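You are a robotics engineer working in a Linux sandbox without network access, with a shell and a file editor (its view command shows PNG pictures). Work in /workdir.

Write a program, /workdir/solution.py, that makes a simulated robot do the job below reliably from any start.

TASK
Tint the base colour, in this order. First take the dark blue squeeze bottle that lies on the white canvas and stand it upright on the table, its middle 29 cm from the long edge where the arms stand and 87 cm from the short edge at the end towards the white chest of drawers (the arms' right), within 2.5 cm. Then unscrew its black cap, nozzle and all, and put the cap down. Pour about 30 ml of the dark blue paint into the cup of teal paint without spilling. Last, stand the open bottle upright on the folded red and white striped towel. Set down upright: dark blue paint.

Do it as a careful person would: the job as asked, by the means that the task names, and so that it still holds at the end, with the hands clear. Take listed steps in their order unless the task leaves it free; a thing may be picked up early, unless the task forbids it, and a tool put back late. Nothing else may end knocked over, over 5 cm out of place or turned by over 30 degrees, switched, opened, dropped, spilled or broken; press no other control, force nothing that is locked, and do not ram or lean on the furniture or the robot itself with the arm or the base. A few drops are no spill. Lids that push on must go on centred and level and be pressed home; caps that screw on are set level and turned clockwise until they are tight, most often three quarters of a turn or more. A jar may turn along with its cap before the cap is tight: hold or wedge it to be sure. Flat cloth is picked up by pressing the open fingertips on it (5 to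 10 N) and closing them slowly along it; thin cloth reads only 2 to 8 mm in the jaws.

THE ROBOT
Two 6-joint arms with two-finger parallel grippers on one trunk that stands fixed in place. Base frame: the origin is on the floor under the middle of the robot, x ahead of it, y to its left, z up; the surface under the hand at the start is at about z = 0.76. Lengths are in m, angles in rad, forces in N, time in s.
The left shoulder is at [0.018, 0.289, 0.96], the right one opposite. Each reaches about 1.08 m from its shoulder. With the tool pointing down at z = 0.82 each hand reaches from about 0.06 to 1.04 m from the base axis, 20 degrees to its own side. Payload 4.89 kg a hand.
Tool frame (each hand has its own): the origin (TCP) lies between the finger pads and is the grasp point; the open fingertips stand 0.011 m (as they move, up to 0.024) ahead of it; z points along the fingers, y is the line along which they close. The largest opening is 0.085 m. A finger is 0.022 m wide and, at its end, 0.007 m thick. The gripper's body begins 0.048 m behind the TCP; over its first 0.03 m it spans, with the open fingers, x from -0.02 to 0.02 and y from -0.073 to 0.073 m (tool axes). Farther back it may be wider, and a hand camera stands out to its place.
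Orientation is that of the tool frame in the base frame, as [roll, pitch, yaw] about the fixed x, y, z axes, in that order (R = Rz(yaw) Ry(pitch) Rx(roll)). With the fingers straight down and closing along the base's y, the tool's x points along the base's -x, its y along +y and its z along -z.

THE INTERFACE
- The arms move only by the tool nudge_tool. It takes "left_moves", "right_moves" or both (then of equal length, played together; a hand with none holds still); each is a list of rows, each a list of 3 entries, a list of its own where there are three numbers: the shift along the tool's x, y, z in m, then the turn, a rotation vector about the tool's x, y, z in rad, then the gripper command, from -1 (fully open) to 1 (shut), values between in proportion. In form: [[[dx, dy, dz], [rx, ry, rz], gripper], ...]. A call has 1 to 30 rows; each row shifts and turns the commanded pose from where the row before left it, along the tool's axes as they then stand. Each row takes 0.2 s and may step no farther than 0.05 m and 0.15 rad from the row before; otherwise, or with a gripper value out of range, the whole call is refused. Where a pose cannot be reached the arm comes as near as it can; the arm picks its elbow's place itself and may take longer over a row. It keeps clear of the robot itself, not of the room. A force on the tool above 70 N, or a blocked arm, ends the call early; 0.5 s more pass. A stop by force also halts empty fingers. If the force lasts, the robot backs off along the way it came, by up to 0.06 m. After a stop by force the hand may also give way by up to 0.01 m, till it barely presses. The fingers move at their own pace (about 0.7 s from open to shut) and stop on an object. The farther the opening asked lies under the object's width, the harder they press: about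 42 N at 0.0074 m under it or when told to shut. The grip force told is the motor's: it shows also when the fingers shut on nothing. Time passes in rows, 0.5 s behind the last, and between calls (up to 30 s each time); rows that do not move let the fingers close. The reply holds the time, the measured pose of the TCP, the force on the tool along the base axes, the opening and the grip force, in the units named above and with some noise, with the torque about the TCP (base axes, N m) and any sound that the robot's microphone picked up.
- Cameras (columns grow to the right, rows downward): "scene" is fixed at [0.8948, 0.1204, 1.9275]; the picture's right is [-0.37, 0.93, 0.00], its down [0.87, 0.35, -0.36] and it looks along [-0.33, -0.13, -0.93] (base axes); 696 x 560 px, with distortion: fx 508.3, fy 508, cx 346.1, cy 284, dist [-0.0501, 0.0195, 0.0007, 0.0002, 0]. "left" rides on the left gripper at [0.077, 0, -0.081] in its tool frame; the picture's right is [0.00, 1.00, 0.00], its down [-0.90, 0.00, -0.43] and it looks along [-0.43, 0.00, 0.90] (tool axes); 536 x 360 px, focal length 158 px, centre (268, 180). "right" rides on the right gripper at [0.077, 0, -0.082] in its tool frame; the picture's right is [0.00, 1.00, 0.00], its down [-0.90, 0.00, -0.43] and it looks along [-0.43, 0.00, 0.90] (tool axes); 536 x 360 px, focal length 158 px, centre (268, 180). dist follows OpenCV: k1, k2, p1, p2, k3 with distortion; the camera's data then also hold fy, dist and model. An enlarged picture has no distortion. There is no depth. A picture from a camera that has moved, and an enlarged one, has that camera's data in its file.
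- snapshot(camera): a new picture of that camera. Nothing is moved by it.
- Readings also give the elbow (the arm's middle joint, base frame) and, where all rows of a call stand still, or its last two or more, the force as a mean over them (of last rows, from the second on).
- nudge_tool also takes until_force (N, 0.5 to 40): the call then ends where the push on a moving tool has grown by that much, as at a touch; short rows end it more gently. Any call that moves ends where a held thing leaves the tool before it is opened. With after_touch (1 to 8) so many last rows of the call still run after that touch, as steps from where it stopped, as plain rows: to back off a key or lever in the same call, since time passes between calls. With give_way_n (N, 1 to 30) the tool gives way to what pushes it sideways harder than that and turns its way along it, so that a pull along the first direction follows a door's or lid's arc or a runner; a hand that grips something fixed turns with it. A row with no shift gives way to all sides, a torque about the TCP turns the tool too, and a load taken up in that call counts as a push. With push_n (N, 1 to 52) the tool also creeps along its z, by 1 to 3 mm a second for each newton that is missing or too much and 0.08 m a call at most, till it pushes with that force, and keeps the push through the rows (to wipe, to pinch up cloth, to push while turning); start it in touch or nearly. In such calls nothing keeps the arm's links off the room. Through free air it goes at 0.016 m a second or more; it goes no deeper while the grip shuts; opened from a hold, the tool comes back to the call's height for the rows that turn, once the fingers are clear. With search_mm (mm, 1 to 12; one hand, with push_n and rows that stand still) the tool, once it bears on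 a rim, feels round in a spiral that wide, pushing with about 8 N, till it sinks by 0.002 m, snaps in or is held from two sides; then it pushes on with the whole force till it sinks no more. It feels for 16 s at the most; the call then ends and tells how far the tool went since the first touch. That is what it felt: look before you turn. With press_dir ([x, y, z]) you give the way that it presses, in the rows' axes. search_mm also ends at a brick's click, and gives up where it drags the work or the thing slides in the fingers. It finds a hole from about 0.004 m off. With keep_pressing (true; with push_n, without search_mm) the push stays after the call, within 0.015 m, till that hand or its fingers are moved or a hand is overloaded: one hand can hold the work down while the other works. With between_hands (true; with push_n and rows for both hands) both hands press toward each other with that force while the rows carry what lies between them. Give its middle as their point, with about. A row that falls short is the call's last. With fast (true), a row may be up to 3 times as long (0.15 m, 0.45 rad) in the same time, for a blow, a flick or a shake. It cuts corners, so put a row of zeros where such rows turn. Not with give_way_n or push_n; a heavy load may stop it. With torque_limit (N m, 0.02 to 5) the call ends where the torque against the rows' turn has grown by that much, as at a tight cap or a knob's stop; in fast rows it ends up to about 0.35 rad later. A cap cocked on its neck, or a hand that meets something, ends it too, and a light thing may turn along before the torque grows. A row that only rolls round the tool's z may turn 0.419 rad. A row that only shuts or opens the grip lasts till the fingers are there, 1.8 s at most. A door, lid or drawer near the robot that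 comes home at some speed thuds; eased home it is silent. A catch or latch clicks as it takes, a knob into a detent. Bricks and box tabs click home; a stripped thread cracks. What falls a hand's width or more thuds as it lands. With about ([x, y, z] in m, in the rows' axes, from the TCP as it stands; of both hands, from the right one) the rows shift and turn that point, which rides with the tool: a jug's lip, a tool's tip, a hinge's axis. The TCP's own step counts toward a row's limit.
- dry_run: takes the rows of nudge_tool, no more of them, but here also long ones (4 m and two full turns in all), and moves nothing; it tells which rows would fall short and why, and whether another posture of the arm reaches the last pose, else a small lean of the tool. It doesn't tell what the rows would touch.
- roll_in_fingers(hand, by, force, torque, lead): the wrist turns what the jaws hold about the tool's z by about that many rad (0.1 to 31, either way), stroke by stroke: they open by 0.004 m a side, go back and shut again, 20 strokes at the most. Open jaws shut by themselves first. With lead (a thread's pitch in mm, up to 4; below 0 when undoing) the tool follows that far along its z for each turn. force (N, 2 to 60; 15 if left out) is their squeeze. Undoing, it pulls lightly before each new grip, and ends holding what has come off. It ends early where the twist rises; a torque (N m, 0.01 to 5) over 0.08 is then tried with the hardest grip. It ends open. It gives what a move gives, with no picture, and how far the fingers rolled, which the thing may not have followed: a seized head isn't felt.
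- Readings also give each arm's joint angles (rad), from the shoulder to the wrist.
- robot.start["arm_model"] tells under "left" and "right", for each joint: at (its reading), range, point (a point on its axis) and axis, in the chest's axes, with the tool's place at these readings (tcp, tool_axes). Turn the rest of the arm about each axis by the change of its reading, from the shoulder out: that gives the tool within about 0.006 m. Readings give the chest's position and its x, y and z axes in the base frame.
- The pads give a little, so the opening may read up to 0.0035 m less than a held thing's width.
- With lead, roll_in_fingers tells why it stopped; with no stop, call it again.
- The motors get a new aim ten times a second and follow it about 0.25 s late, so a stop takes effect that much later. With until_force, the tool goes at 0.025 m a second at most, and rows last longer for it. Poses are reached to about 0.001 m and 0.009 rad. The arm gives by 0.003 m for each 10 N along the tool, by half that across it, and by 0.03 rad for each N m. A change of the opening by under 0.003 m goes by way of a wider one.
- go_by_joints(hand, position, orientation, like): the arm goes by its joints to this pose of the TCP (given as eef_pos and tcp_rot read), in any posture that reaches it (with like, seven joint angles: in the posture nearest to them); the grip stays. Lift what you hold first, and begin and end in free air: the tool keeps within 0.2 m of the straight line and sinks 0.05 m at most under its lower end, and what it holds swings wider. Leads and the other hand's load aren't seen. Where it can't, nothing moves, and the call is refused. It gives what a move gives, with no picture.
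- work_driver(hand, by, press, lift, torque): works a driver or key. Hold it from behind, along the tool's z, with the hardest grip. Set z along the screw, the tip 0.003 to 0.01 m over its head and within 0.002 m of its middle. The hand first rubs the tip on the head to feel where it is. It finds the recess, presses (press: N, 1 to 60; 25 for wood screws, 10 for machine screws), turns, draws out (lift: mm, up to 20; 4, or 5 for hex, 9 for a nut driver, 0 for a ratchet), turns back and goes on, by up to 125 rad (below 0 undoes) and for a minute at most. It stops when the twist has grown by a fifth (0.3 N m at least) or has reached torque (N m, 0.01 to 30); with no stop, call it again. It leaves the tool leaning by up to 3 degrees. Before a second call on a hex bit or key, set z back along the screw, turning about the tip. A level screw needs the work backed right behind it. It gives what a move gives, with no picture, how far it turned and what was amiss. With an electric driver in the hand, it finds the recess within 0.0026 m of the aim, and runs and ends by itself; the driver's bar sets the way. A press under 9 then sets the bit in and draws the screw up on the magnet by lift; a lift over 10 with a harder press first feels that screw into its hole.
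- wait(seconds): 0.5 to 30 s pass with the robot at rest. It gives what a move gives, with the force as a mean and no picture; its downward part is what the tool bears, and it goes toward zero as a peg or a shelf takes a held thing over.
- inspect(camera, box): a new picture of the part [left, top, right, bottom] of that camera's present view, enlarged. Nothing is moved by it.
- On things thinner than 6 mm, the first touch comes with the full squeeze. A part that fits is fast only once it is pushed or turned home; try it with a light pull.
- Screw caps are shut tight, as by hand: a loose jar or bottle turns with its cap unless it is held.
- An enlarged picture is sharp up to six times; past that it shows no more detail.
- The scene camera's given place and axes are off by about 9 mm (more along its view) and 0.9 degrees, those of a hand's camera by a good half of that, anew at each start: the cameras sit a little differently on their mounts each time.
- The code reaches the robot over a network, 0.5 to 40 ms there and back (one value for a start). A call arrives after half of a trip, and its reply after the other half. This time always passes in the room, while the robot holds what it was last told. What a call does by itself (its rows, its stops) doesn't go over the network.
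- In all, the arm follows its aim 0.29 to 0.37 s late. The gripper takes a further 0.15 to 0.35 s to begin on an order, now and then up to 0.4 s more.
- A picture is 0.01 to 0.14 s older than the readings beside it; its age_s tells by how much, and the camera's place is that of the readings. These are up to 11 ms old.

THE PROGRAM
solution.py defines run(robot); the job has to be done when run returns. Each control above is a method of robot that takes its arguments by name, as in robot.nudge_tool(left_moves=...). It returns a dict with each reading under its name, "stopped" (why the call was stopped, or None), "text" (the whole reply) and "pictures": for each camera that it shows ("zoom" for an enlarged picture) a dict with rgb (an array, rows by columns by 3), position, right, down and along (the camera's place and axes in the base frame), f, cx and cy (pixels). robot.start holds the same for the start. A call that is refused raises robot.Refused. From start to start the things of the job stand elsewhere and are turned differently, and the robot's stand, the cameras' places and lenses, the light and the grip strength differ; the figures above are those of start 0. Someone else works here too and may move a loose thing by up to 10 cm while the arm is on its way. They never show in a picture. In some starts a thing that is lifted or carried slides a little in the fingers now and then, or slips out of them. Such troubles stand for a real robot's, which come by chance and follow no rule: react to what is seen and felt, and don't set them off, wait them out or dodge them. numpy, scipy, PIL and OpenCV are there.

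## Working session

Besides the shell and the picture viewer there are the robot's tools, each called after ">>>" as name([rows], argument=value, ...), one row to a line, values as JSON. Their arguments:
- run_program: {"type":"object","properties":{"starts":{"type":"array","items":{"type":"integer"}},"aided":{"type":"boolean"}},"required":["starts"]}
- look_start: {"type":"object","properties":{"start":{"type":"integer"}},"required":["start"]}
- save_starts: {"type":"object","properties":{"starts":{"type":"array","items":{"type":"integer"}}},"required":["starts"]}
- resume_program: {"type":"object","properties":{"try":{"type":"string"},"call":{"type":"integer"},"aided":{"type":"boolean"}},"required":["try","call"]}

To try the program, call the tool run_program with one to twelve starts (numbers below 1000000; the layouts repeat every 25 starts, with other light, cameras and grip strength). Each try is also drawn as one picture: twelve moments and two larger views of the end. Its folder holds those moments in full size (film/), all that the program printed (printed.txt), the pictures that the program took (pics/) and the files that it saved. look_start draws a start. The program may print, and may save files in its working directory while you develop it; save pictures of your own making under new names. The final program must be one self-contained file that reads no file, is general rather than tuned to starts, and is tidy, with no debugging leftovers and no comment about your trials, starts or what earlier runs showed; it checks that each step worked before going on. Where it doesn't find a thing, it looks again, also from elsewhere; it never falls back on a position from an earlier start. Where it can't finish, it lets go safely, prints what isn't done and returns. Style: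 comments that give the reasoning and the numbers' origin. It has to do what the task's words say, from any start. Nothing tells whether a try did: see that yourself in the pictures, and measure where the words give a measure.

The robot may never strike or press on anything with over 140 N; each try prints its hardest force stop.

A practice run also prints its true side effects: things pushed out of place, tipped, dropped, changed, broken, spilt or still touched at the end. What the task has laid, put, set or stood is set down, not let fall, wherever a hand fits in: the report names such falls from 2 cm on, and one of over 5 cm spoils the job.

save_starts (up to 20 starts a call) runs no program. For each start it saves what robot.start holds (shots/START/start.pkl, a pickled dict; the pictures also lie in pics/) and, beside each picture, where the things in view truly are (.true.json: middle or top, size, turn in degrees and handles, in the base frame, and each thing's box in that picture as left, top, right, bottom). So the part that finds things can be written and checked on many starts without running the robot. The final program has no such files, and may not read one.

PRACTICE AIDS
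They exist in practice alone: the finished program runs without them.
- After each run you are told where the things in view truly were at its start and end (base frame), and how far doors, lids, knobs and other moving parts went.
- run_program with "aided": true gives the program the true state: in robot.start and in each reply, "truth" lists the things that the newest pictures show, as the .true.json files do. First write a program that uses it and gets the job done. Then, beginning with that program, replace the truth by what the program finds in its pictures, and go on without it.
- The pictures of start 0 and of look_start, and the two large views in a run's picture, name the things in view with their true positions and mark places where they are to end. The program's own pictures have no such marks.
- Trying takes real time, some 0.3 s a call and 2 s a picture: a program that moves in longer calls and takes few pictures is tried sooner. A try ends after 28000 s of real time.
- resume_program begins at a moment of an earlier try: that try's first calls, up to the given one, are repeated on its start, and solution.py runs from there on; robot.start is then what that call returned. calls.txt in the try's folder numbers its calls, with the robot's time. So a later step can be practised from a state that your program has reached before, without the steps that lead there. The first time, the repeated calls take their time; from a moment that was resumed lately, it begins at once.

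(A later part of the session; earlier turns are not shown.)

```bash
("    return sorted(guesses, key=lambda guess: -guess[0])","    return [bottle for _, bottle in sorted(guesses, key=lambda guess: -guess[0])]"),
])
sub('/workdir/src/p2.py',[
("""        pose, q = (self.pose, self.q) if after is None else (after.poses[-1], after.q)
""","""        if after is NO_PLAN:
            return NO_PLAN
        pose, q = (self.pose, self.q) if after is None else (after.poses[-1], after.q)
"""),
("""        here = self.pose if after is None""","""        if after is NO_PLAN or np.linalg.norm(goal.p - 0.242 * goal.R[:, 2] - self.base) > 0.93:   # the wrist's reach
            return NO_PLAN
        here = self.pose if after is None"""),
("""        if np.linalg.norm(goal.p - 0.242 * goal.R[:, 2] - self.base) > 0.93:    # the wrist's own reach
            return NO_PLAN
""",""),
])
E
cat > dev/kin.py <<'E'
# kinematic stand-in for the robot: tests the planner and the job's logic on made-up layouts
import sys,pickle,time,traceback,io,contextlib
for p in('p1','p2','p3','p4'): exec(open(f'/workdir/src/{p}.py').read())
np.set_printoptions(precision=3,suppress=True,linewidth=160)
START=pickle.load(open('/workdir/runs/016_start6/data.pkl','rb'))[1]
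class Fake:
    class Refused(Exception): pass
    def __init__(s): s.start=dict(START); s.r=dict(START); s.job=None; s.rows=0
    def wait(s,seconds): return dict(s.r)
    def roll_in_fingers(s,hand,**k): s.r[hand+'_finger_gap']=0.0235; return dict(s.r)
    def nudge_tool(s,left_moves=None,right_moves=None,**o):
        arm=s.job.left if left_moves else s.job.right; rows=left_moves or right_moves; pose,q=arm.pose,arm.q; stopped=None; n=arm.name
        assert len(rows)<=30
        for d,t,g in rows:
            assert np.linalg.norm(d)<=0.05 and np.linalg.norm(t)<=0.15,(d,t)
            pose=Pose(pose.p+pose.R@d,pose.R@rotation(t)); q2=arm.solve(pose,q); s.rows+=1
            if q2 is None or (q2<arm.limits[:,0]-.12).any() or (q2>arm.limits[:,1]+.03).any(): print('!! unreachable',n,pose.p,q2); break
            q=q2
            if o.get('until_force')==2.5:
                if arm.held:
                    b=arm.held.in_base(pose); low=b.foot[2]-RADIUS*np.sin(b.tilt)<=(s.job.room.support(b.at(GRIP_AT)) or TABLE_Z)
                else: low=pose.p[2]<TABLE_Z+0.026
                if low: stopped='touch'; break
        J=list(s.r[n+'_joint angles'])
        for i,v in zip(arm.JOINTS,q): J[i]=v
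        gap=(1-g)/2*FULL_OPENING if g<1 else (0.0235 if pose.p[2]>TABLE_Z+0.12 and n=='left' and s.job.right.held and not arm.holds else arm.holds or 0.0435)
        s.r.update({n+'_eef_pos':pose.p,n+'_tcp_rot':Rotation.from_matrix(pose.R).as_euler('xyz'),n+'_joint angles':J,n+'_finger_gap':gap,n+'_grasp_force':40*(g==1),'stopped':stopped,'t':s.r['t']+0.5+0.2*len(rows)})
        return dict(s.r)
class KJob(Job):
    def survey(s):
        L=s.L; r=s.room; r.long_edge=L['mx']-0.327; r.short_edge=L['my']-0.917; r.mark=np.array([r.long_edge+.29,r.short_edge+.87,.76])
        r.cup=np.array([*L['cup'],.76]); r.towel=np.array([*L['towel'],.76])
        s.overlook(s.right,r.cup,0.42,elevations=(85,65,50)); s.overlook(s.left,r.towel,0.42,elevations=(85,65,50)); s.park(s.left)
        s.overlook(s.right,r.mark+(0.2,-0.05,0),0.43,elevations=(88,70,55,45)); r.canvas_edge=L['mx']+0.093
        s.true=L.get('bottle') or Bottle(np.array([L['mx']+0.11,L['my']-0.089,.8698]),flat(deg(-2))); s.first=not L.get('bottle')
    def glance(s,*a): return True
    def find_bottle(s,arm): s.room.bottle=s.true; s.crowded=1 if s.first and s.true.foot[2]>0.86 else 0
    def confirm(s,arm,g,reach=0): s.true=s.room.bottle=g[0]; return g[0]
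    def has_slid(s,arm):
        if s.rng.random()<s.L.get('slide',0):
            h=arm.held; ax=rotation([0,deg(s.rng.uniform(-12,12)),0])@h.axis; up=arm.bottle.stands
            if -h.foot@h.axis<0.07: arm.held=Bottle(h.at(GRIP_AT)+arm.pose.R.T@(-UP)*(s.rng.uniform(.005,.025) if up else .005)-GRIP_AT*ax,ax); return True
        return False
    def dose(s,arm,watcher,heading):
        s.info=(round(np.degrees(heading)),round(np.degrees(wrap(heading_of(watcher.pose.R[:,2])-heading-np.pi))))
        for t in (50,73,88,50): s.tilt(arm,heading,t)
        s.poured=30
def trial(L,seed=0):
    f=Fake(); j=KJob(f); f.job=j; j.L=L; j.rng=np.random.default_rng(seed); j.info=None; out=io.StringIO(); t=time.process_time()
    with contextlib.redirect_stdout(out):
        try: j.do()
        except Exception: traceback.print_exc(file=sys.stdout)
    return L,out.getvalue(),j.info,round(f.r['t']),round(time.process_time()-t,1)
def layout(seed,slide=0,wide=0.0):
    g=np.random.default_rng(seed); mx=g.choice([.655,.705,.755]); my=g.choice([0,.05,.1]); e=mx-.33
    def at(x0,x1,y0,y1,r):
        while True:
            p=np.array([e+g.uniform(x0,x1),my+g.uniform(y0,y1)])
            if wide: a=g.uniform(0,7); p=p+g.uniform(.03,wide)*np.array([np.cos(a),np.sin(a)])
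            if e+r<p[0]<mx+.093-r and np.hypot(p[0]-mx+.04,p[1]-my+.05)>r+.07: return p
    return dict(mx=float(mx),my=float(my),cup=at(.045,.25,-.5,-.2,.045),towel=at(.08,.26,.08,.39,.075),slide=slide)
def one(a): return trial(layout(*a),a[0])
if __name__=='__main__':
    from multiprocessing import Pool
    import collections
    n,slide,wide=int(sys.argv[1]),float(sys.argv[2]),float(sys.argv[3])
    R=Pool().map(one,[(i,slide,wide) for i in range(n)],1); bad=0
    for i,(L,o,info,t,c) in enumerate(R):
        if not o.startswith('Done') or o.count('\n')>1:
            bad+=1
            if bad<=12: print(i,L['mx'],L['my'],L['cup'],L['towel'],info,t,c,list(dict.fromkeys(o.strip().split('\n')))[-4:])
    print('bad',bad,'of',n,'stopped',sum('Done' not in r[1] for r in R),'sim',np.percentile([r[3] for r in R],[50,100]),'cpu',np.percentile([r[4] for r in R],[50,100]),collections.Counter(r[2] for r in R).most_common(12))
E
nproc; time OMP_NUM_THREADS=1 python3 dev/kin.py 60 0 0
```

```text
2
25 0.705 0.0 [ 0.42  -0.435] [0.521 0.081] None 95 14.1 ['Trouble: there is no clear way to pour.', 'Stopped, because there is no clear way to pour. Not done: pour the paint, stand the bottle on the towel.']
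43 0.705 0.05 [ 0.429 -0.444] [0.606 0.312] (30, 66) 142 4.0 ['!! unreachable right [0.666 0.21  0.977] None', '!! unreachable right [0.672 0.204 0.982] None', '!! unreachable right [0.678 0.198 0.987] None', '!! unreachable right [0.684 0.192 0.992] None']
bad 2 of 60 stopped 1 sim [133. 142.] cpu [ 2.35 14.1 ] [((110, -44), 34), ((130, -44), 12), ((30, 66), 7), ((90, -44), 4), ((50, 44), 1), (None, 1), ((150, -44), 1)]
real	1m25.003s
user	2m45.407s
sys	0m0.329s
```

```bash
cd /workdir; ls; ls dev src runs | head -100; wc -l src/*.py; cat src/p1.py
```

```text
dev
pics
runs
shots
solution.py
src
start0
dev:
M.pkl
base.py
c1.py
e1.py
e2.py
e3.py
e4.py
e5.py
e6.py
e7.py
fh.py
g1.py
g2.py
g3.py
g4.py
g5.py
kin.py
list.py
m0.png
m18.png
m9.png
mk.sh
mont.py
off.py
src_v1
t1.py
t2.py
t3.py
t4.py
t5.py
t6.py
t7.py
tap.py
v.png
wrap.py
x1.py

runs:
004_start0
005_start0
006_start0
007_start0
008_start0
009_start0
010_start0
011_start0
012_start1
013_start10
013_start11
013_start12
013_start13
013_start2
013_start3
013_start4
013_start5
013_start6
013_start7
013_start8
013_start9
014_start2
014_start3
014_start6
015_start6
016_start6
018_start0
018_start1
018_start10
018_start11
018_start12
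018_start13
018_start4
018_start5
018_start6
018_start7
018_start8
018_start9

src:
p1.py
p2.py
p3.py
p4.py
  202 src/p1.py
  347 src/p2.py
  407 src/p3.py
  597 src/p4.py
 1553 total
"""Tint the base colour.

The right hand takes the dark blue bottle off the canvas, stands it on the mark and holds it while the
left hand unscrews the cap and puts it down. The right hand then pours, while the left hand's camera
reads the paint's level in the cup, and stands the bottle on the towel. Everything is located in
pictures; every path is first tried on a ball model of the arms. Units: m, rad, N, s, ml.
"""
from collections import namedtuple
from copy import copy

import cv2
import numpy as np
from scipy.ndimage import gaussian_filter1d, map_coordinates, maximum_filter1d
from scipy.spatial.transform import Rotation

deg = np.radians
UP = np.array([0.0, 0.0, 1.0])

# ---- What the task gives.
TABLE_Z = 0.76                      # only a guide: every set-down is by touch
MARK_FROM_LONG_EDGE, MARK_FROM_SHORT_EDGE = 0.29, 0.87
DOSE = 30.0
FULL_OPENING = 0.085
PAD_HALF_WIDTH, PAD_THICKNESS = 0.011, 0.007

# ---- Sizes of the things, measured in enlarged pictures. Lengths on the bottle count from its foot.
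RADIUS = 0.0218
BODY = np.array([(0.0, 0.0185), (0.001, 0.0205), (0.0035, RADIUS), (0.094, RADIUS), (0.099, 0.0208),
                 (0.104, 0.0178), (0.108, 0.0132)])                                  # (length, radius)
CAP = np.array([(0.111, 0.0118), (0.1245, 0.0118)])
MOUTH, MOUTH_RADIUS = 0.122, 0.009
NOZZLE_TIP = 0.152
CUP_HEIGHT, CUP_RADIUS = 0.112, 0.045
PAINT_HEIGHT, PAINT_RADIUS, CUP_TAPER = 0.0885, 0.0387, 0.14    # one ring of the inner wall, and its slope
TOWEL_SIDE, TOWEL_HEIGHT = 0.16, 0.018
CANVAS_HEIGHT = 0.088

# ---- How the bottle is held.
GRIP_AT = 0.052         # at its centre of mass, so that its weight does not swivel it between the pads
LEAN = deg(30)          # the fingers point this far towards its foot. Upright, the hand then slants down
#                         by as much: wrist and camera stay off the table, the wrist off its singularity
SLIDE = 0.025           # room kept under the carried bottle, in case it slides down in the fingers
HOVER = 0.042           # a set-down is felt from this height on: the slide, and a clearance


class Trouble(Exception):
    """A step did not work out, but a new look and another attempt may mend it."""


class Lost(Trouble):
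    """What the hand held has left it."""


class OutOfReach(Trouble):
    """This hand has no clear way to where it is needed."""


class GiveUp(Exception):
    """The job cannot be finished."""


# ======================================================================================== geometry

Pose = namedtuple("Pose", "p R")


def unit(v):
    return v / np.linalg.norm(v)


def rotation(vector):
    return cv2.Rodrigues(np.asarray(vector, float))[0]


def turn_of(R):
    return Rotation.from_matrix(R).as_rotvec()


def flat(heading):
    """The level unit vector with this heading."""
    return np.array([np.cos(heading), np.sin(heading), 0.0])


def heading_of(v):
    return np.arctan2(v[1], v[0])


def wrap(angle):
    return (angle + np.pi) % (2 * np.pi) - np.pi


def at_height(point, z):
    return np.array([point[0], point[1], z])


def apart(a, b):
    """The distance seen from above."""
    return float(np.hypot(a[0] - b[0], a[1] - b[1]))


def shifted(pose, by):
    return Pose(pose.p + by, pose.R)


def backed(pose, by):
    """The pose drawn back along the fingers."""
    return shifted(pose, -by * pose.R[:, 2])


def fanned(first, step, count):
    """Angles to try: the first, then ever farther to either side of it."""
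    return [first + step * k * sign for k in range(count + 1) for sign in ((-1, 1) if k else (1,))]


def pointing(heading, slant):
    """The tool's axes when it points along a heading, slanting down; its camera is below or behind."""
    z = flat(heading) * np.cos(slant) - UP * np.sin(slant)
    y = np.cross(UP, flat(heading))
    return np.column_stack([np.cross(y, z), y, z])


STRAIGHT_DOWN = pointing(0.0, np.pi / 2)


def fingertip(opening):
    """How far the fingertips stand ahead of the TCP: 11 mm open, 24 mm shut, on the arc of a 57 mm link."""
    return 0.011 + 0.0572 * (np.sqrt(1 - (opening / 2 / 0.0572 - 0.103) ** 2) - 0.768)


class Bottle(namedtuple("Bottle", "foot axis")):
    """The middle of a bottle's foot and the direction towards its cap, in the base or in a tool frame."""

    def at(self, length):
        return self.foot + length * self.axis

    def in_tool(self, pose):
        return Bottle(pose.R.T @ (self.foot - pose.p), pose.R.T @ self.axis)

    def in_base(self, pose):
        return Bottle(pose.p + pose.R @ self.foot, pose.R @ self.axis)

    @property
    def tilt(self):
        return float(np.arccos(np.clip(self.axis[2], -1, 1)))

    @property
    def stands(self):
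        return self.tilt < deg(45)

    def balls(self, slide=0.0):
        return np.array([[*self.at(s), r] for s, r in ((0.02 - slide, 0.026), (0.02, 0.026), (0.055, 0.026),
                                                       (0.09, 0.026), (0.118, 0.014), (0.142, 0.01))])


def grip(lean=LEAN, ahead=0.007):
    """A bottle in the tool frame. With its axis 7 mm ahead of the TCP the palm is clear of it and the
    fingertips stay 3 mm above what it lies on."""
    axis = np.array([-np.cos(lean), 0.0, -np.sin(lean)])
    return Bottle(np.array([0.0, 0.0, ahead]) - GRIP_AT * axis, axis)


def lean_of(held):
    return float(np.arcsin(-held.axis[2]))


def holding(held, point, heading, tilt=0.0, length=0.0, roll=0.0):
    """The tool pose that brings the held bottle's axis, at this length, to a point, with the bottle
    tilted from upright towards the heading and the hand rolled about its axis."""
    def frame(axis, across):
        across = unit(across - axis * (across @ axis))
        return np.column_stack([axis, across, np.cross(axis, across)])

    axis = UP * np.cos(tilt) + flat(heading) * np.sin(tilt)
    across = rotation(axis * roll) @ np.cross(UP, flat(heading))
    R = frame(axis, across) @ frame(held.axis, np.array([0.0, 1.0, 0.0])).T
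    return Pose(point - R @ held.at(length), R)


def pouring(held, cup, heading, tilt):
    """The tool pose for a tilt over the cup. The lip stays 5 mm past the cup's middle, because a slow
    stream clings to the neck and leaves it farther back, and just so high that whatever of the bottle is
    within 7 cm behind the lip clears the rim: with room for a slide at first, by 14 mm once it pours."""
    back = np.linspace(0, MOUTH, 62)
    below = np.interp(MOUTH - back, [0.094, 0.112], [RADIUS - MOUTH_RADIUS, 0.001])
    behind = back * np.sin(tilt) - below * np.cos(tilt)
    drop = (back * np.cos(tilt) + below * np.sin(tilt))[behind < 0.07].max()
    margin = np.interp(tilt, deg([0, 45, 70]), [SLIDE + 0.032, SLIDE + 0.005, 0.014])
    lip = at_height(cup, TABLE_Z + CUP_HEIGHT + drop + margin) + 0.005 * flat(heading)
    mouth = lip + MOUTH_RADIUS * (UP * np.sin(tilt) - flat(heading) * np.cos(tilt))
    return holding(held, mouth, heading, tilt, MOUTH)


def over_lying(bottle, lean, roll, opening):
    """The deepest grasp of a lying bottle that keeps the fingertips off its support, and the hold it gives."""
    heading = heading_of(bottle.axis)
    R = holding(grip(lean), bottle.foot, heading, np.pi / 2, roll=roll).R
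    corners = [R @ (x, side * (w / 2 + PAD_THICKNESS), fingertip(w)) for w in (opening, 2 * RADIUS)
               for x in (-PAD_HALF_WIDTH, PAD_HALF_WIDTH) for side in (-1, 1)]
    spare = 0.001 if roll else 0.003        # a rolled hand has only 6 mm of pad to spare for the bottle
    held = grip(lean, max(0.007, (min(c[2] for c in corners) + RADIUS - spare) / R[2, 2]))
    return holding(held, bottle.at(GRIP_AT), heading, np.pi / 2, GRIP_AT, roll), held
```

```bash
cd /workdir; cat src/p2.py
```

```text
# ======================================================================================== the arms

Plan = namedtuple("Plan", "margin poses q")     # the least clearance on the way, the way, the last joints
NO_PLAN = Plan(-1.0, [], None)
MAST_RADIUS = 0.04                              # of the post between the shoulders, as far as dry_run shuns it
ROOMY, TIGHT = 0.025, 0.006                     # a clearance that ends the search, and the least allowed


def best_of(options, enough=ROOMY):
    """The first of (margin, ...) options with enough room, else the roomiest one, if that will do."""
    best = None
    for option in options:
        if option[0] >= enough:
            return option
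        if option[0] >= TIGHT and (best is None or option[0] > best[0] + 0.002):
            best = option
    return best


def ball_gap(a, b):
    return float((np.linalg.norm(a[:, None, :3] - b[None, :, :3], axis=2) - a[:, None, 3] - b[None, :, 3]).min())


class Room:
    """Where things are, as far as they have been seen, and how far a set of balls is from them."""

    def __init__(self):
        self.long_edge = self.short_edge = self.canvas_edge = None      # an x, a y and an x
        self.mark = self.cup = self.towel = self.cap = self.bottle = None

    def on_table(self, point):
        """Whether a point is over the free strip of the table, between its long edge and the canvas."""
        return self.long_edge < point[0] < (self.canvas_edge or 2) and 0 < point[1] - self.short_edge < 2

    def support(self, point):
        """The height of what is under a point, or None off the table."""
        if self.canvas_edge is not None and 0 <= point[0] - self.canvas_edge < 0.35:
            return TABLE_Z + CANVAS_HEIGHT
        if self.towel is not None and apart(point, self.towel) < 0.55 * TOWEL_SIDE:
            return TABLE_Z + TOWEL_HEIGHT
        return TABLE_Z if self.on_table(point) else None

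    def patches(self, near, size):
        """Eight places on the table that are free this far round, the nearest to a point first."""
        taken = [(self.cup, CUP_RADIUS + 0.04), (self.towel, 0.72 * TOWEL_SIDE), (self.cap, 0.04)]
        steps = 0.06 * np.arange(-6, 7)
        places = [at_height(near, TABLE_Z) + (x, y, 0) for x in steps for y in steps
                  if self.long_edge + size + 0.03 < near[0] + x < self.canvas_edge - size - 0.03]
        return sorted((place for place in places if all(at is None or apart(place, at) > r + size for at, r in taken)),
                      key=lambda place: apart(place, near))[:8]

    def boxes(self, skip):
        """(low corner, high corner, allowance): the allowance is for level tops, whose height is well known."""
        boxes = [((-0.1, -0.56, 0), (0.17, 0.56, 0.81), 0.0),           # the robot's beam
                 ((self.long_edge or 0.2, -2, 0), (2, 2, TABLE_Z), 0.015)]
        if self.short_edge is not None:
            # The chest of drawers is beyond the short edge; tall supplies stand in the far corner.
            boxes.append(((-2, -2, 0), (2, self.short_edge - 0.10, 1.2), 0.0))
            boxes.append(((self.long_edge + 0.5, -2, 0), (2, self.short_edge + 0.3, 1.07), 0.0))
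        if self.canvas_edge is not None:
            top = TABLE_Z + CANVAS_HEIGHT + (0 if "row" in skip else 2 * RADIUS)
            boxes.append(((self.canvas_edge, -2, 0), (2, 2, top), 0.015 if "row" in skip else 0.005))
        posts = {"cup": (self.cup, CUP_RADIUS, CUP_HEIGHT), "cap": (self.cap, 0.015, 0.045),
                 "towel": (self.towel, 0.6 * TOWEL_SIDE, TOWEL_HEIGHT)}
        for name, (place, r, height) in posts.items():
            if place is not None and name not in skip:
                boxes.append(((place[0] - r, place[1] - r, 0), (place[0] + r, place[1] + r, TABLE_Z + height),
                              0.015 if name == "towel" else 0.0))
        return [np.array(column, float) for column in zip(*boxes)]

    def clearance(self, balls, skip=()):
        low, high, allowance = self.boxes(skip)
        centres = balls[:, None, :3]
        outside = np.maximum(np.maximum(low - centres, centres - high), 0)
        gaps = np.linalg.norm(outside, axis=2) - balls[:, None, 3]
        gap = np.minimum(gaps + allowance, 3 * gaps).min()
        if self.bottle is not None and "bottle" not in skip:
            gap = min(gap, ball_gap(balls, self.bottle.balls()))
        return float(gap)


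class Link:
    """The robot's controls and its newest readings."""

    def __init__(self, robot):
        self.robot, self.readings = robot, robot.start

    def call(self, control, **arguments):
        try:
            reply = getattr(self.robot, control)(**arguments)
        except self.robot.Refused as refusal:
            self.readings = self.robot.wait(seconds=0.5)      # a call that was broken off may have moved an arm
            raise Trouble(f"{control} was refused ({refusal})") from None
        if "t" in reply:
            self.readings = reply
        return reply


class Arm:
    """One arm: its model, the planning of its paths and its moves."""

    JOINTS = [0, 1, 3, 4, 5, 6]         # of the seven readings; the third belongs to no joint
    CAMERA = np.array([0.077, 0.0, -0.081])
    CAMERA_TILT = np.arcsin(0.43)
    # Balls round the hand (x, y, z, radius in the tool frame): wrist, body, palm, camera, a box, knuckles.
    HAND = np.array([(0, 0, -0.2, 0.043), (0, 0, -0.16, 0.043), (0, 0, -0.122, 0.043), (0, 0, -0.078, 0.03),
                     (0.083, 0, -0.1, 0.021), (-0.042, 0, -0.103, 0.027),
                     (0, 0.058, -0.078, 0.022), (0, -0.058, -0.078, 0.022)])

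    def __init__(self, link, room, name):
        self.link, self.room, self.name = link, room, name
        self.other = None
        self.opening = FULL_OPENING     # as ordered
        self.holds = None               # the width of what it holds
        self.held = None                # the bottle in the tool frame, if that is what it holds
        self.missed = []                # aims that it fell short of, and that are not planned with again
        self.mount = np.zeros(4)        # the camera's error: a shift in its own axes, and a roll
        start = link.readings
        model, chest = start["arm_model"][name], np.array(start["chest axes"]).T
        self.q0, self.limits = np.array(model["at"])[self.JOINTS], np.array(model["range"])[self.JOINTS]
        self.limits[2] = 0.15, 2.78     # the elbow: short of stretched, and of the fold that dry_run objects to
        self.points = np.array(model["point"])[self.JOINTS] @ chest.T + start["chest position"]
        self.axes = np.array([unit(chest @ a) for a in np.array(model["axis"])[self.JOINTS]])
        self.tool = Pose(chest @ model["tcp"] + start["chest position"],
                         Rotation.from_matrix(chest @ np.array(model["tool_axes"]).T).as_matrix())
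        self.base = self.points[0]
        self.side = np.sign(self.base[1])               # 1 for the left arm, -1 for the right one
        self.first_pose, self.first_view = self.pose, View(start["pictures"][name])

    # ---- readings

    def read(self, what):
        return self.link.readings[f"{self.name}_{what}"]

    @property
    def pose(self):
        return Pose(np.array(self.read("eef_pos")), Rotation.from_euler("xyz", self.read("tcp_rot")).as_matrix())

    @property
    def q(self):
        return np.array(self.read("joint angles"))[self.JOINTS]

    @property
    def gap(self):
        return self.read("finger_gap")

    @property
    def bottle(self):
        return self.held and self.held.in_base(self.pose)

    # ---- model

    def chain(self, q):
        """The tool's pose, and a point and the direction of each joint's axis."""
        R, t, points, axes = np.eye(3), np.zeros(3), [], []
        for point, axis, angle in zip(self.points, self.axes, q - self.q0):
            point, axis = R @ point + t, R @ axis
            points.append(point)
            axes.append(axis)
            turn = rotation(axis * angle)
            R, t = turn @ R, turn @ (t - point) + point
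        return Pose(R @ self.tool.p + t, R @ self.tool.R), np.array(points), np.array(axes)

    def solve(self, pose, q):
        """The joints for a pose that is near the one of q (damped Newton steps), or None."""
        for _ in range(12):
            now, points, axes = self.chain(q)
            error = np.r_[pose.p - now.p, 0.3 * cv2.Rodrigues(pose.R @ now.R.T)[0].ravel()]
            if np.linalg.norm(error) < 5e-4:
                return q
            J = np.vstack([np.cross(axes, now.p - points).T, 0.3 * axes.T])
            step = J.T @ np.linalg.solve(J @ J.T + 1e-5 * np.eye(6), error)
            q = q + step * min(1.0, 0.4 / np.abs(step).max())
        return None

    def balls(self, q, opening):
        """Balls round the upper arm, round the rest of the arm with the hand, and round the fingers."""
        pose, (_, shoulder, elbow, wrist1, wrist2, wrist3), _ = self.chain(q)

        def row(a, b, count, radius):
            return np.column_stack([np.linspace(a, b, count), np.full(count, radius)])

        def placed(balls):
            return np.column_stack([balls[:, :3] @ pose.R.T + pose.p, balls[:, 3]])

        fingers = np.array([(0, side * (opening / 2 + y), fingertip(opening) + z, r) for side in (-1, 1)
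                            for y, z, r in ((0.005, -0.011, 0.012), (0.007, -0.03, 0.013), (0.022, -0.054, 0.019))])
        return (row(shoulder, elbow + wrist2 - wrist1, 7, 0.065),
                np.vstack([row(elbow, wrist1, 8, 0.052), row(wrist1, wrist2, 4, 0.052),
                           row(wrist2, wrist3, 3, 0.052), placed(self.HAND)]),
                placed(fingers))

    def body(self, q=None):
        return np.vstack(self.balls(self.q if q is None else q, self.gap))

    def between(self, a, b):
        """The pose at a share of the way from a to b. The turn is split into a heading and a tilt from
        straight down, so that an upright bottle stays upright, and the heading goes round on the side away
        from the last joint's stop, which lies opposite the arm's direction."""
        def numbers(pose):
            x, y, z, w = Rotation.from_matrix(pose.R @ STRAIGHT_DOWN.T).as_quat()
            outward = heading_of(pose.p - self.base)
            heading = outward + wrap(2 * np.arctan2(z, w) - outward)
            return np.r_[pose.p, heading, turn_of(rotation(-heading * UP) @ pose.R @ STRAIGHT_DOWN.T)]

        first, change = numbers(a), numbers(b) - numbers(a)
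        if np.linalg.norm(turn_of(a.R.T @ b.R)) < 0.2:
            change[3] = wrap(change[3])

        def at(share):
            n = first + share * change
            return Pose(n[:3], rotation(n[3] * UP) @ rotation(n[4:]) @ STRAIGHT_DOWN)

        return at, np.linalg.norm(change[:3]), np.linalg.norm(change[3:])

    # ---- planning

    def trace(self, poses, after=None, skip=(), other=None):
        """Follows straight legs through the poses in the model, from here or from the end of a plan.
        skip names what is meant to be near: things of the room, "fingers" or the "other" arm."""
        if after is NO_PLAN:
            return NO_PLAN
        pose, q = (self.pose, self.q) if after is None else (after.poses[-1], after.q)
        margin = 1.0 if after is None else after.margin
        opening = 0.058 if self.held else max(self.opening, self.holds or 0)
        other = self.other.body() if other is None else other
        for target in poses:
            at, length, angle = self.between(pose, target)
            count = int(np.ceil(max(length / 0.035, angle / 0.2, 1)))
            for k in range(1, count + 1):
                pose = at(k / count)
                q = self.solve(pose, q)
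                if q is None:
                    return NO_PLAN
                upper, lower, fingers = self.balls(q, opening)
                moving = lower if "fingers" in skip else np.vstack([lower, fingers])
                if self.held and "fingers" not in skip:
                    bottle = self.held.in_base(pose)
                    moving = np.vstack([moving, bottle.balls(SLIDE * max(bottle.axis[2], 0))])
                # Joint stops, a stretched elbow and a straight wrist count as 1 cm for each 0.05 rad left.
                joints = min((q - self.limits[:, 0]).min(), (self.limits[:, 1] - q).min(), np.sin(q[4]) - 0.3)
                whole = np.vstack([upper, moving])
                margin = min(margin, 0.2 * joints, self.room.clearance(moving[2:], skip),
                             (np.hypot(whole[:, 0], whole[:, 1]) - whole[:, 3]).min() - MAST_RADIUS,
                             ball_gap(lower[12:], upper) - 0.015,
                             1.0 if "other" in skip else ball_gap(whole, other) - 0.025)
                if margin < TIGHT:
                    return NO_PLAN
            if any(np.linalg.norm(target.p - p) < 0.02 and np.linalg.norm(target.R - R) < 0.2 for p, R in self.missed):
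                return NO_PLAN
        return Plan(margin, ([] if after is None else after.poses) + list(poses), q)

    def route(self, goal, after=None, **how):
        """The lowest way to a pose that is clear: straight, or up, across and down."""
        if after is NO_PLAN or np.linalg.norm(goal.p - 0.242 * goal.R[:, 2] - self.base) > 0.93:   # the wrist's reach
            return NO_PLAN
        here = self.pose if after is None else after.poses[-1]
        limit = 1.0 if after is None else after.margin
        start = Plan(1.0, [here], self.q if after is None else after.q)

        def ways():
            yield self.trace([goal], start, **how)
            top = max(here.p[2], goal.p[2])
            for z in (top + 0.03, top + 0.08, top + 0.15, top + 0.24):
                yield self.trace([Pose(at_height(here.p, z), here.R), Pose(at_height(goal.p, z), goal.R), goal],
                                 start, **how)

        way = best_of(ways())
        if way is None:
            return NO_PLAN
        return Plan(min(limit, way.margin), ([] if after is None else after.poses) + way.poses[1:], way.q)

    def viewing(self, target, distance, heading, elevation):
        """The tool pose from which the camera sees a point 7 degrees off its axis, away from the fingers."""
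        R = pointing(heading, elevation + self.CAMERA_TILT - deg(7))
        eye = target + distance * (UP * np.sin(elevation) - flat(heading) * np.cos(elevation))
        return Pose(eye - R @ self.CAMERA, R)

    def pixels(self, points):
        """Where points are in the camera's present picture."""
        in_tool = (points - self.pose.p) @ self.pose.R
        return self.first_view.remounted(self.mount).project(in_tool @ self.first_pose.R.T + self.first_pose.p)

    # ---- moves

    def send(self, rows, **options):
        reply = self.link.call("nudge_tool", **{f"{self.name}_moves": rows}, **options)
        if self.holds and self.gap < 0.6 * self.holds:
            self.holds = self.held = None
            raise Lost(f"the {self.name} hand has lost its hold")
        return reply["stopped"]

    def move(self, *poses, step=0.048, turn=0.14, ease=True, **options):
        """Straight legs through the poses, at most step and turn a row. Returns whether a touch ended it."""
        command = float(1 - 2 * self.opening / FULL_OPENING)
        pose, calls = self.pose, [[]]
        for target in poses:
            at, length, angle = self.between(pose, target)
            rows = max(length / step, angle / turn) * (np.pi / 2 if ease else 1)
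            parts = int(rows // 30) + 1
            count = int(rows / parts) + 1
            shares = np.arange(1, count + 1) / count
            if ease:                                    # a cosine profile starts and stops without a jolt
                shares = (1 - np.cos(np.pi * shares)) / 2
            for part in range(parts):
                if len(calls[-1]) + count > 30:
                    calls.append([])
                for share in shares:
                    new = at((part + share) / parts)
                    calls[-1].append([(pose.R.T @ (new.p - pose.p)).tolist(),
                                      turn_of(pose.R.T @ new.R).tolist(), command])
                    pose = new
        for rows in calls:
            stopped = self.send(rows, **options)
            if stopped and "until_force" in options:
                return True
            if stopped:
                raise Trouble(f"the {self.name} arm was stopped ({stopped})")
        if np.linalg.norm(self.pose.p - pose.p) > 0.015:
            self.missed += poses
            raise Trouble(f"the {self.name} arm fell short of its aim")
        return False

    def settle(self, pose):
        """Long moves end up to 2 mm off; a short one takes that out."""
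        if np.linalg.norm(self.pose.p - pose.p) > 0.0007:
            self.move(pose)

    def go(self, goal, step=0.048, **how):
        plan = self.route(goal, **how)
        if plan is NO_PLAN:
            raise Trouble(f"the {self.name} arm has no clear way")
        self.move(*plan.poses, step=step)

    def open(self, opening=FULL_OPENING):
        self.opening, self.holds, self.held = opening, None, None
        self.send([[[0, 0, 0], [0, 0, 0], float(1 - 2 * opening / FULL_OPENING)]])

    def shut(self, width):
        """Shuts the fingers and tells whether they hold something of this width (the pads give 3.5 mm)."""
        self.opening = 0.0
        self.send([[[0, 0, 0], [0, 0, 0], 1.0]])
        if -0.004 < self.gap - width < 0.003 and self.read("grasp_force") > 5:
            self.holds = width
        return self.holds is not None
```

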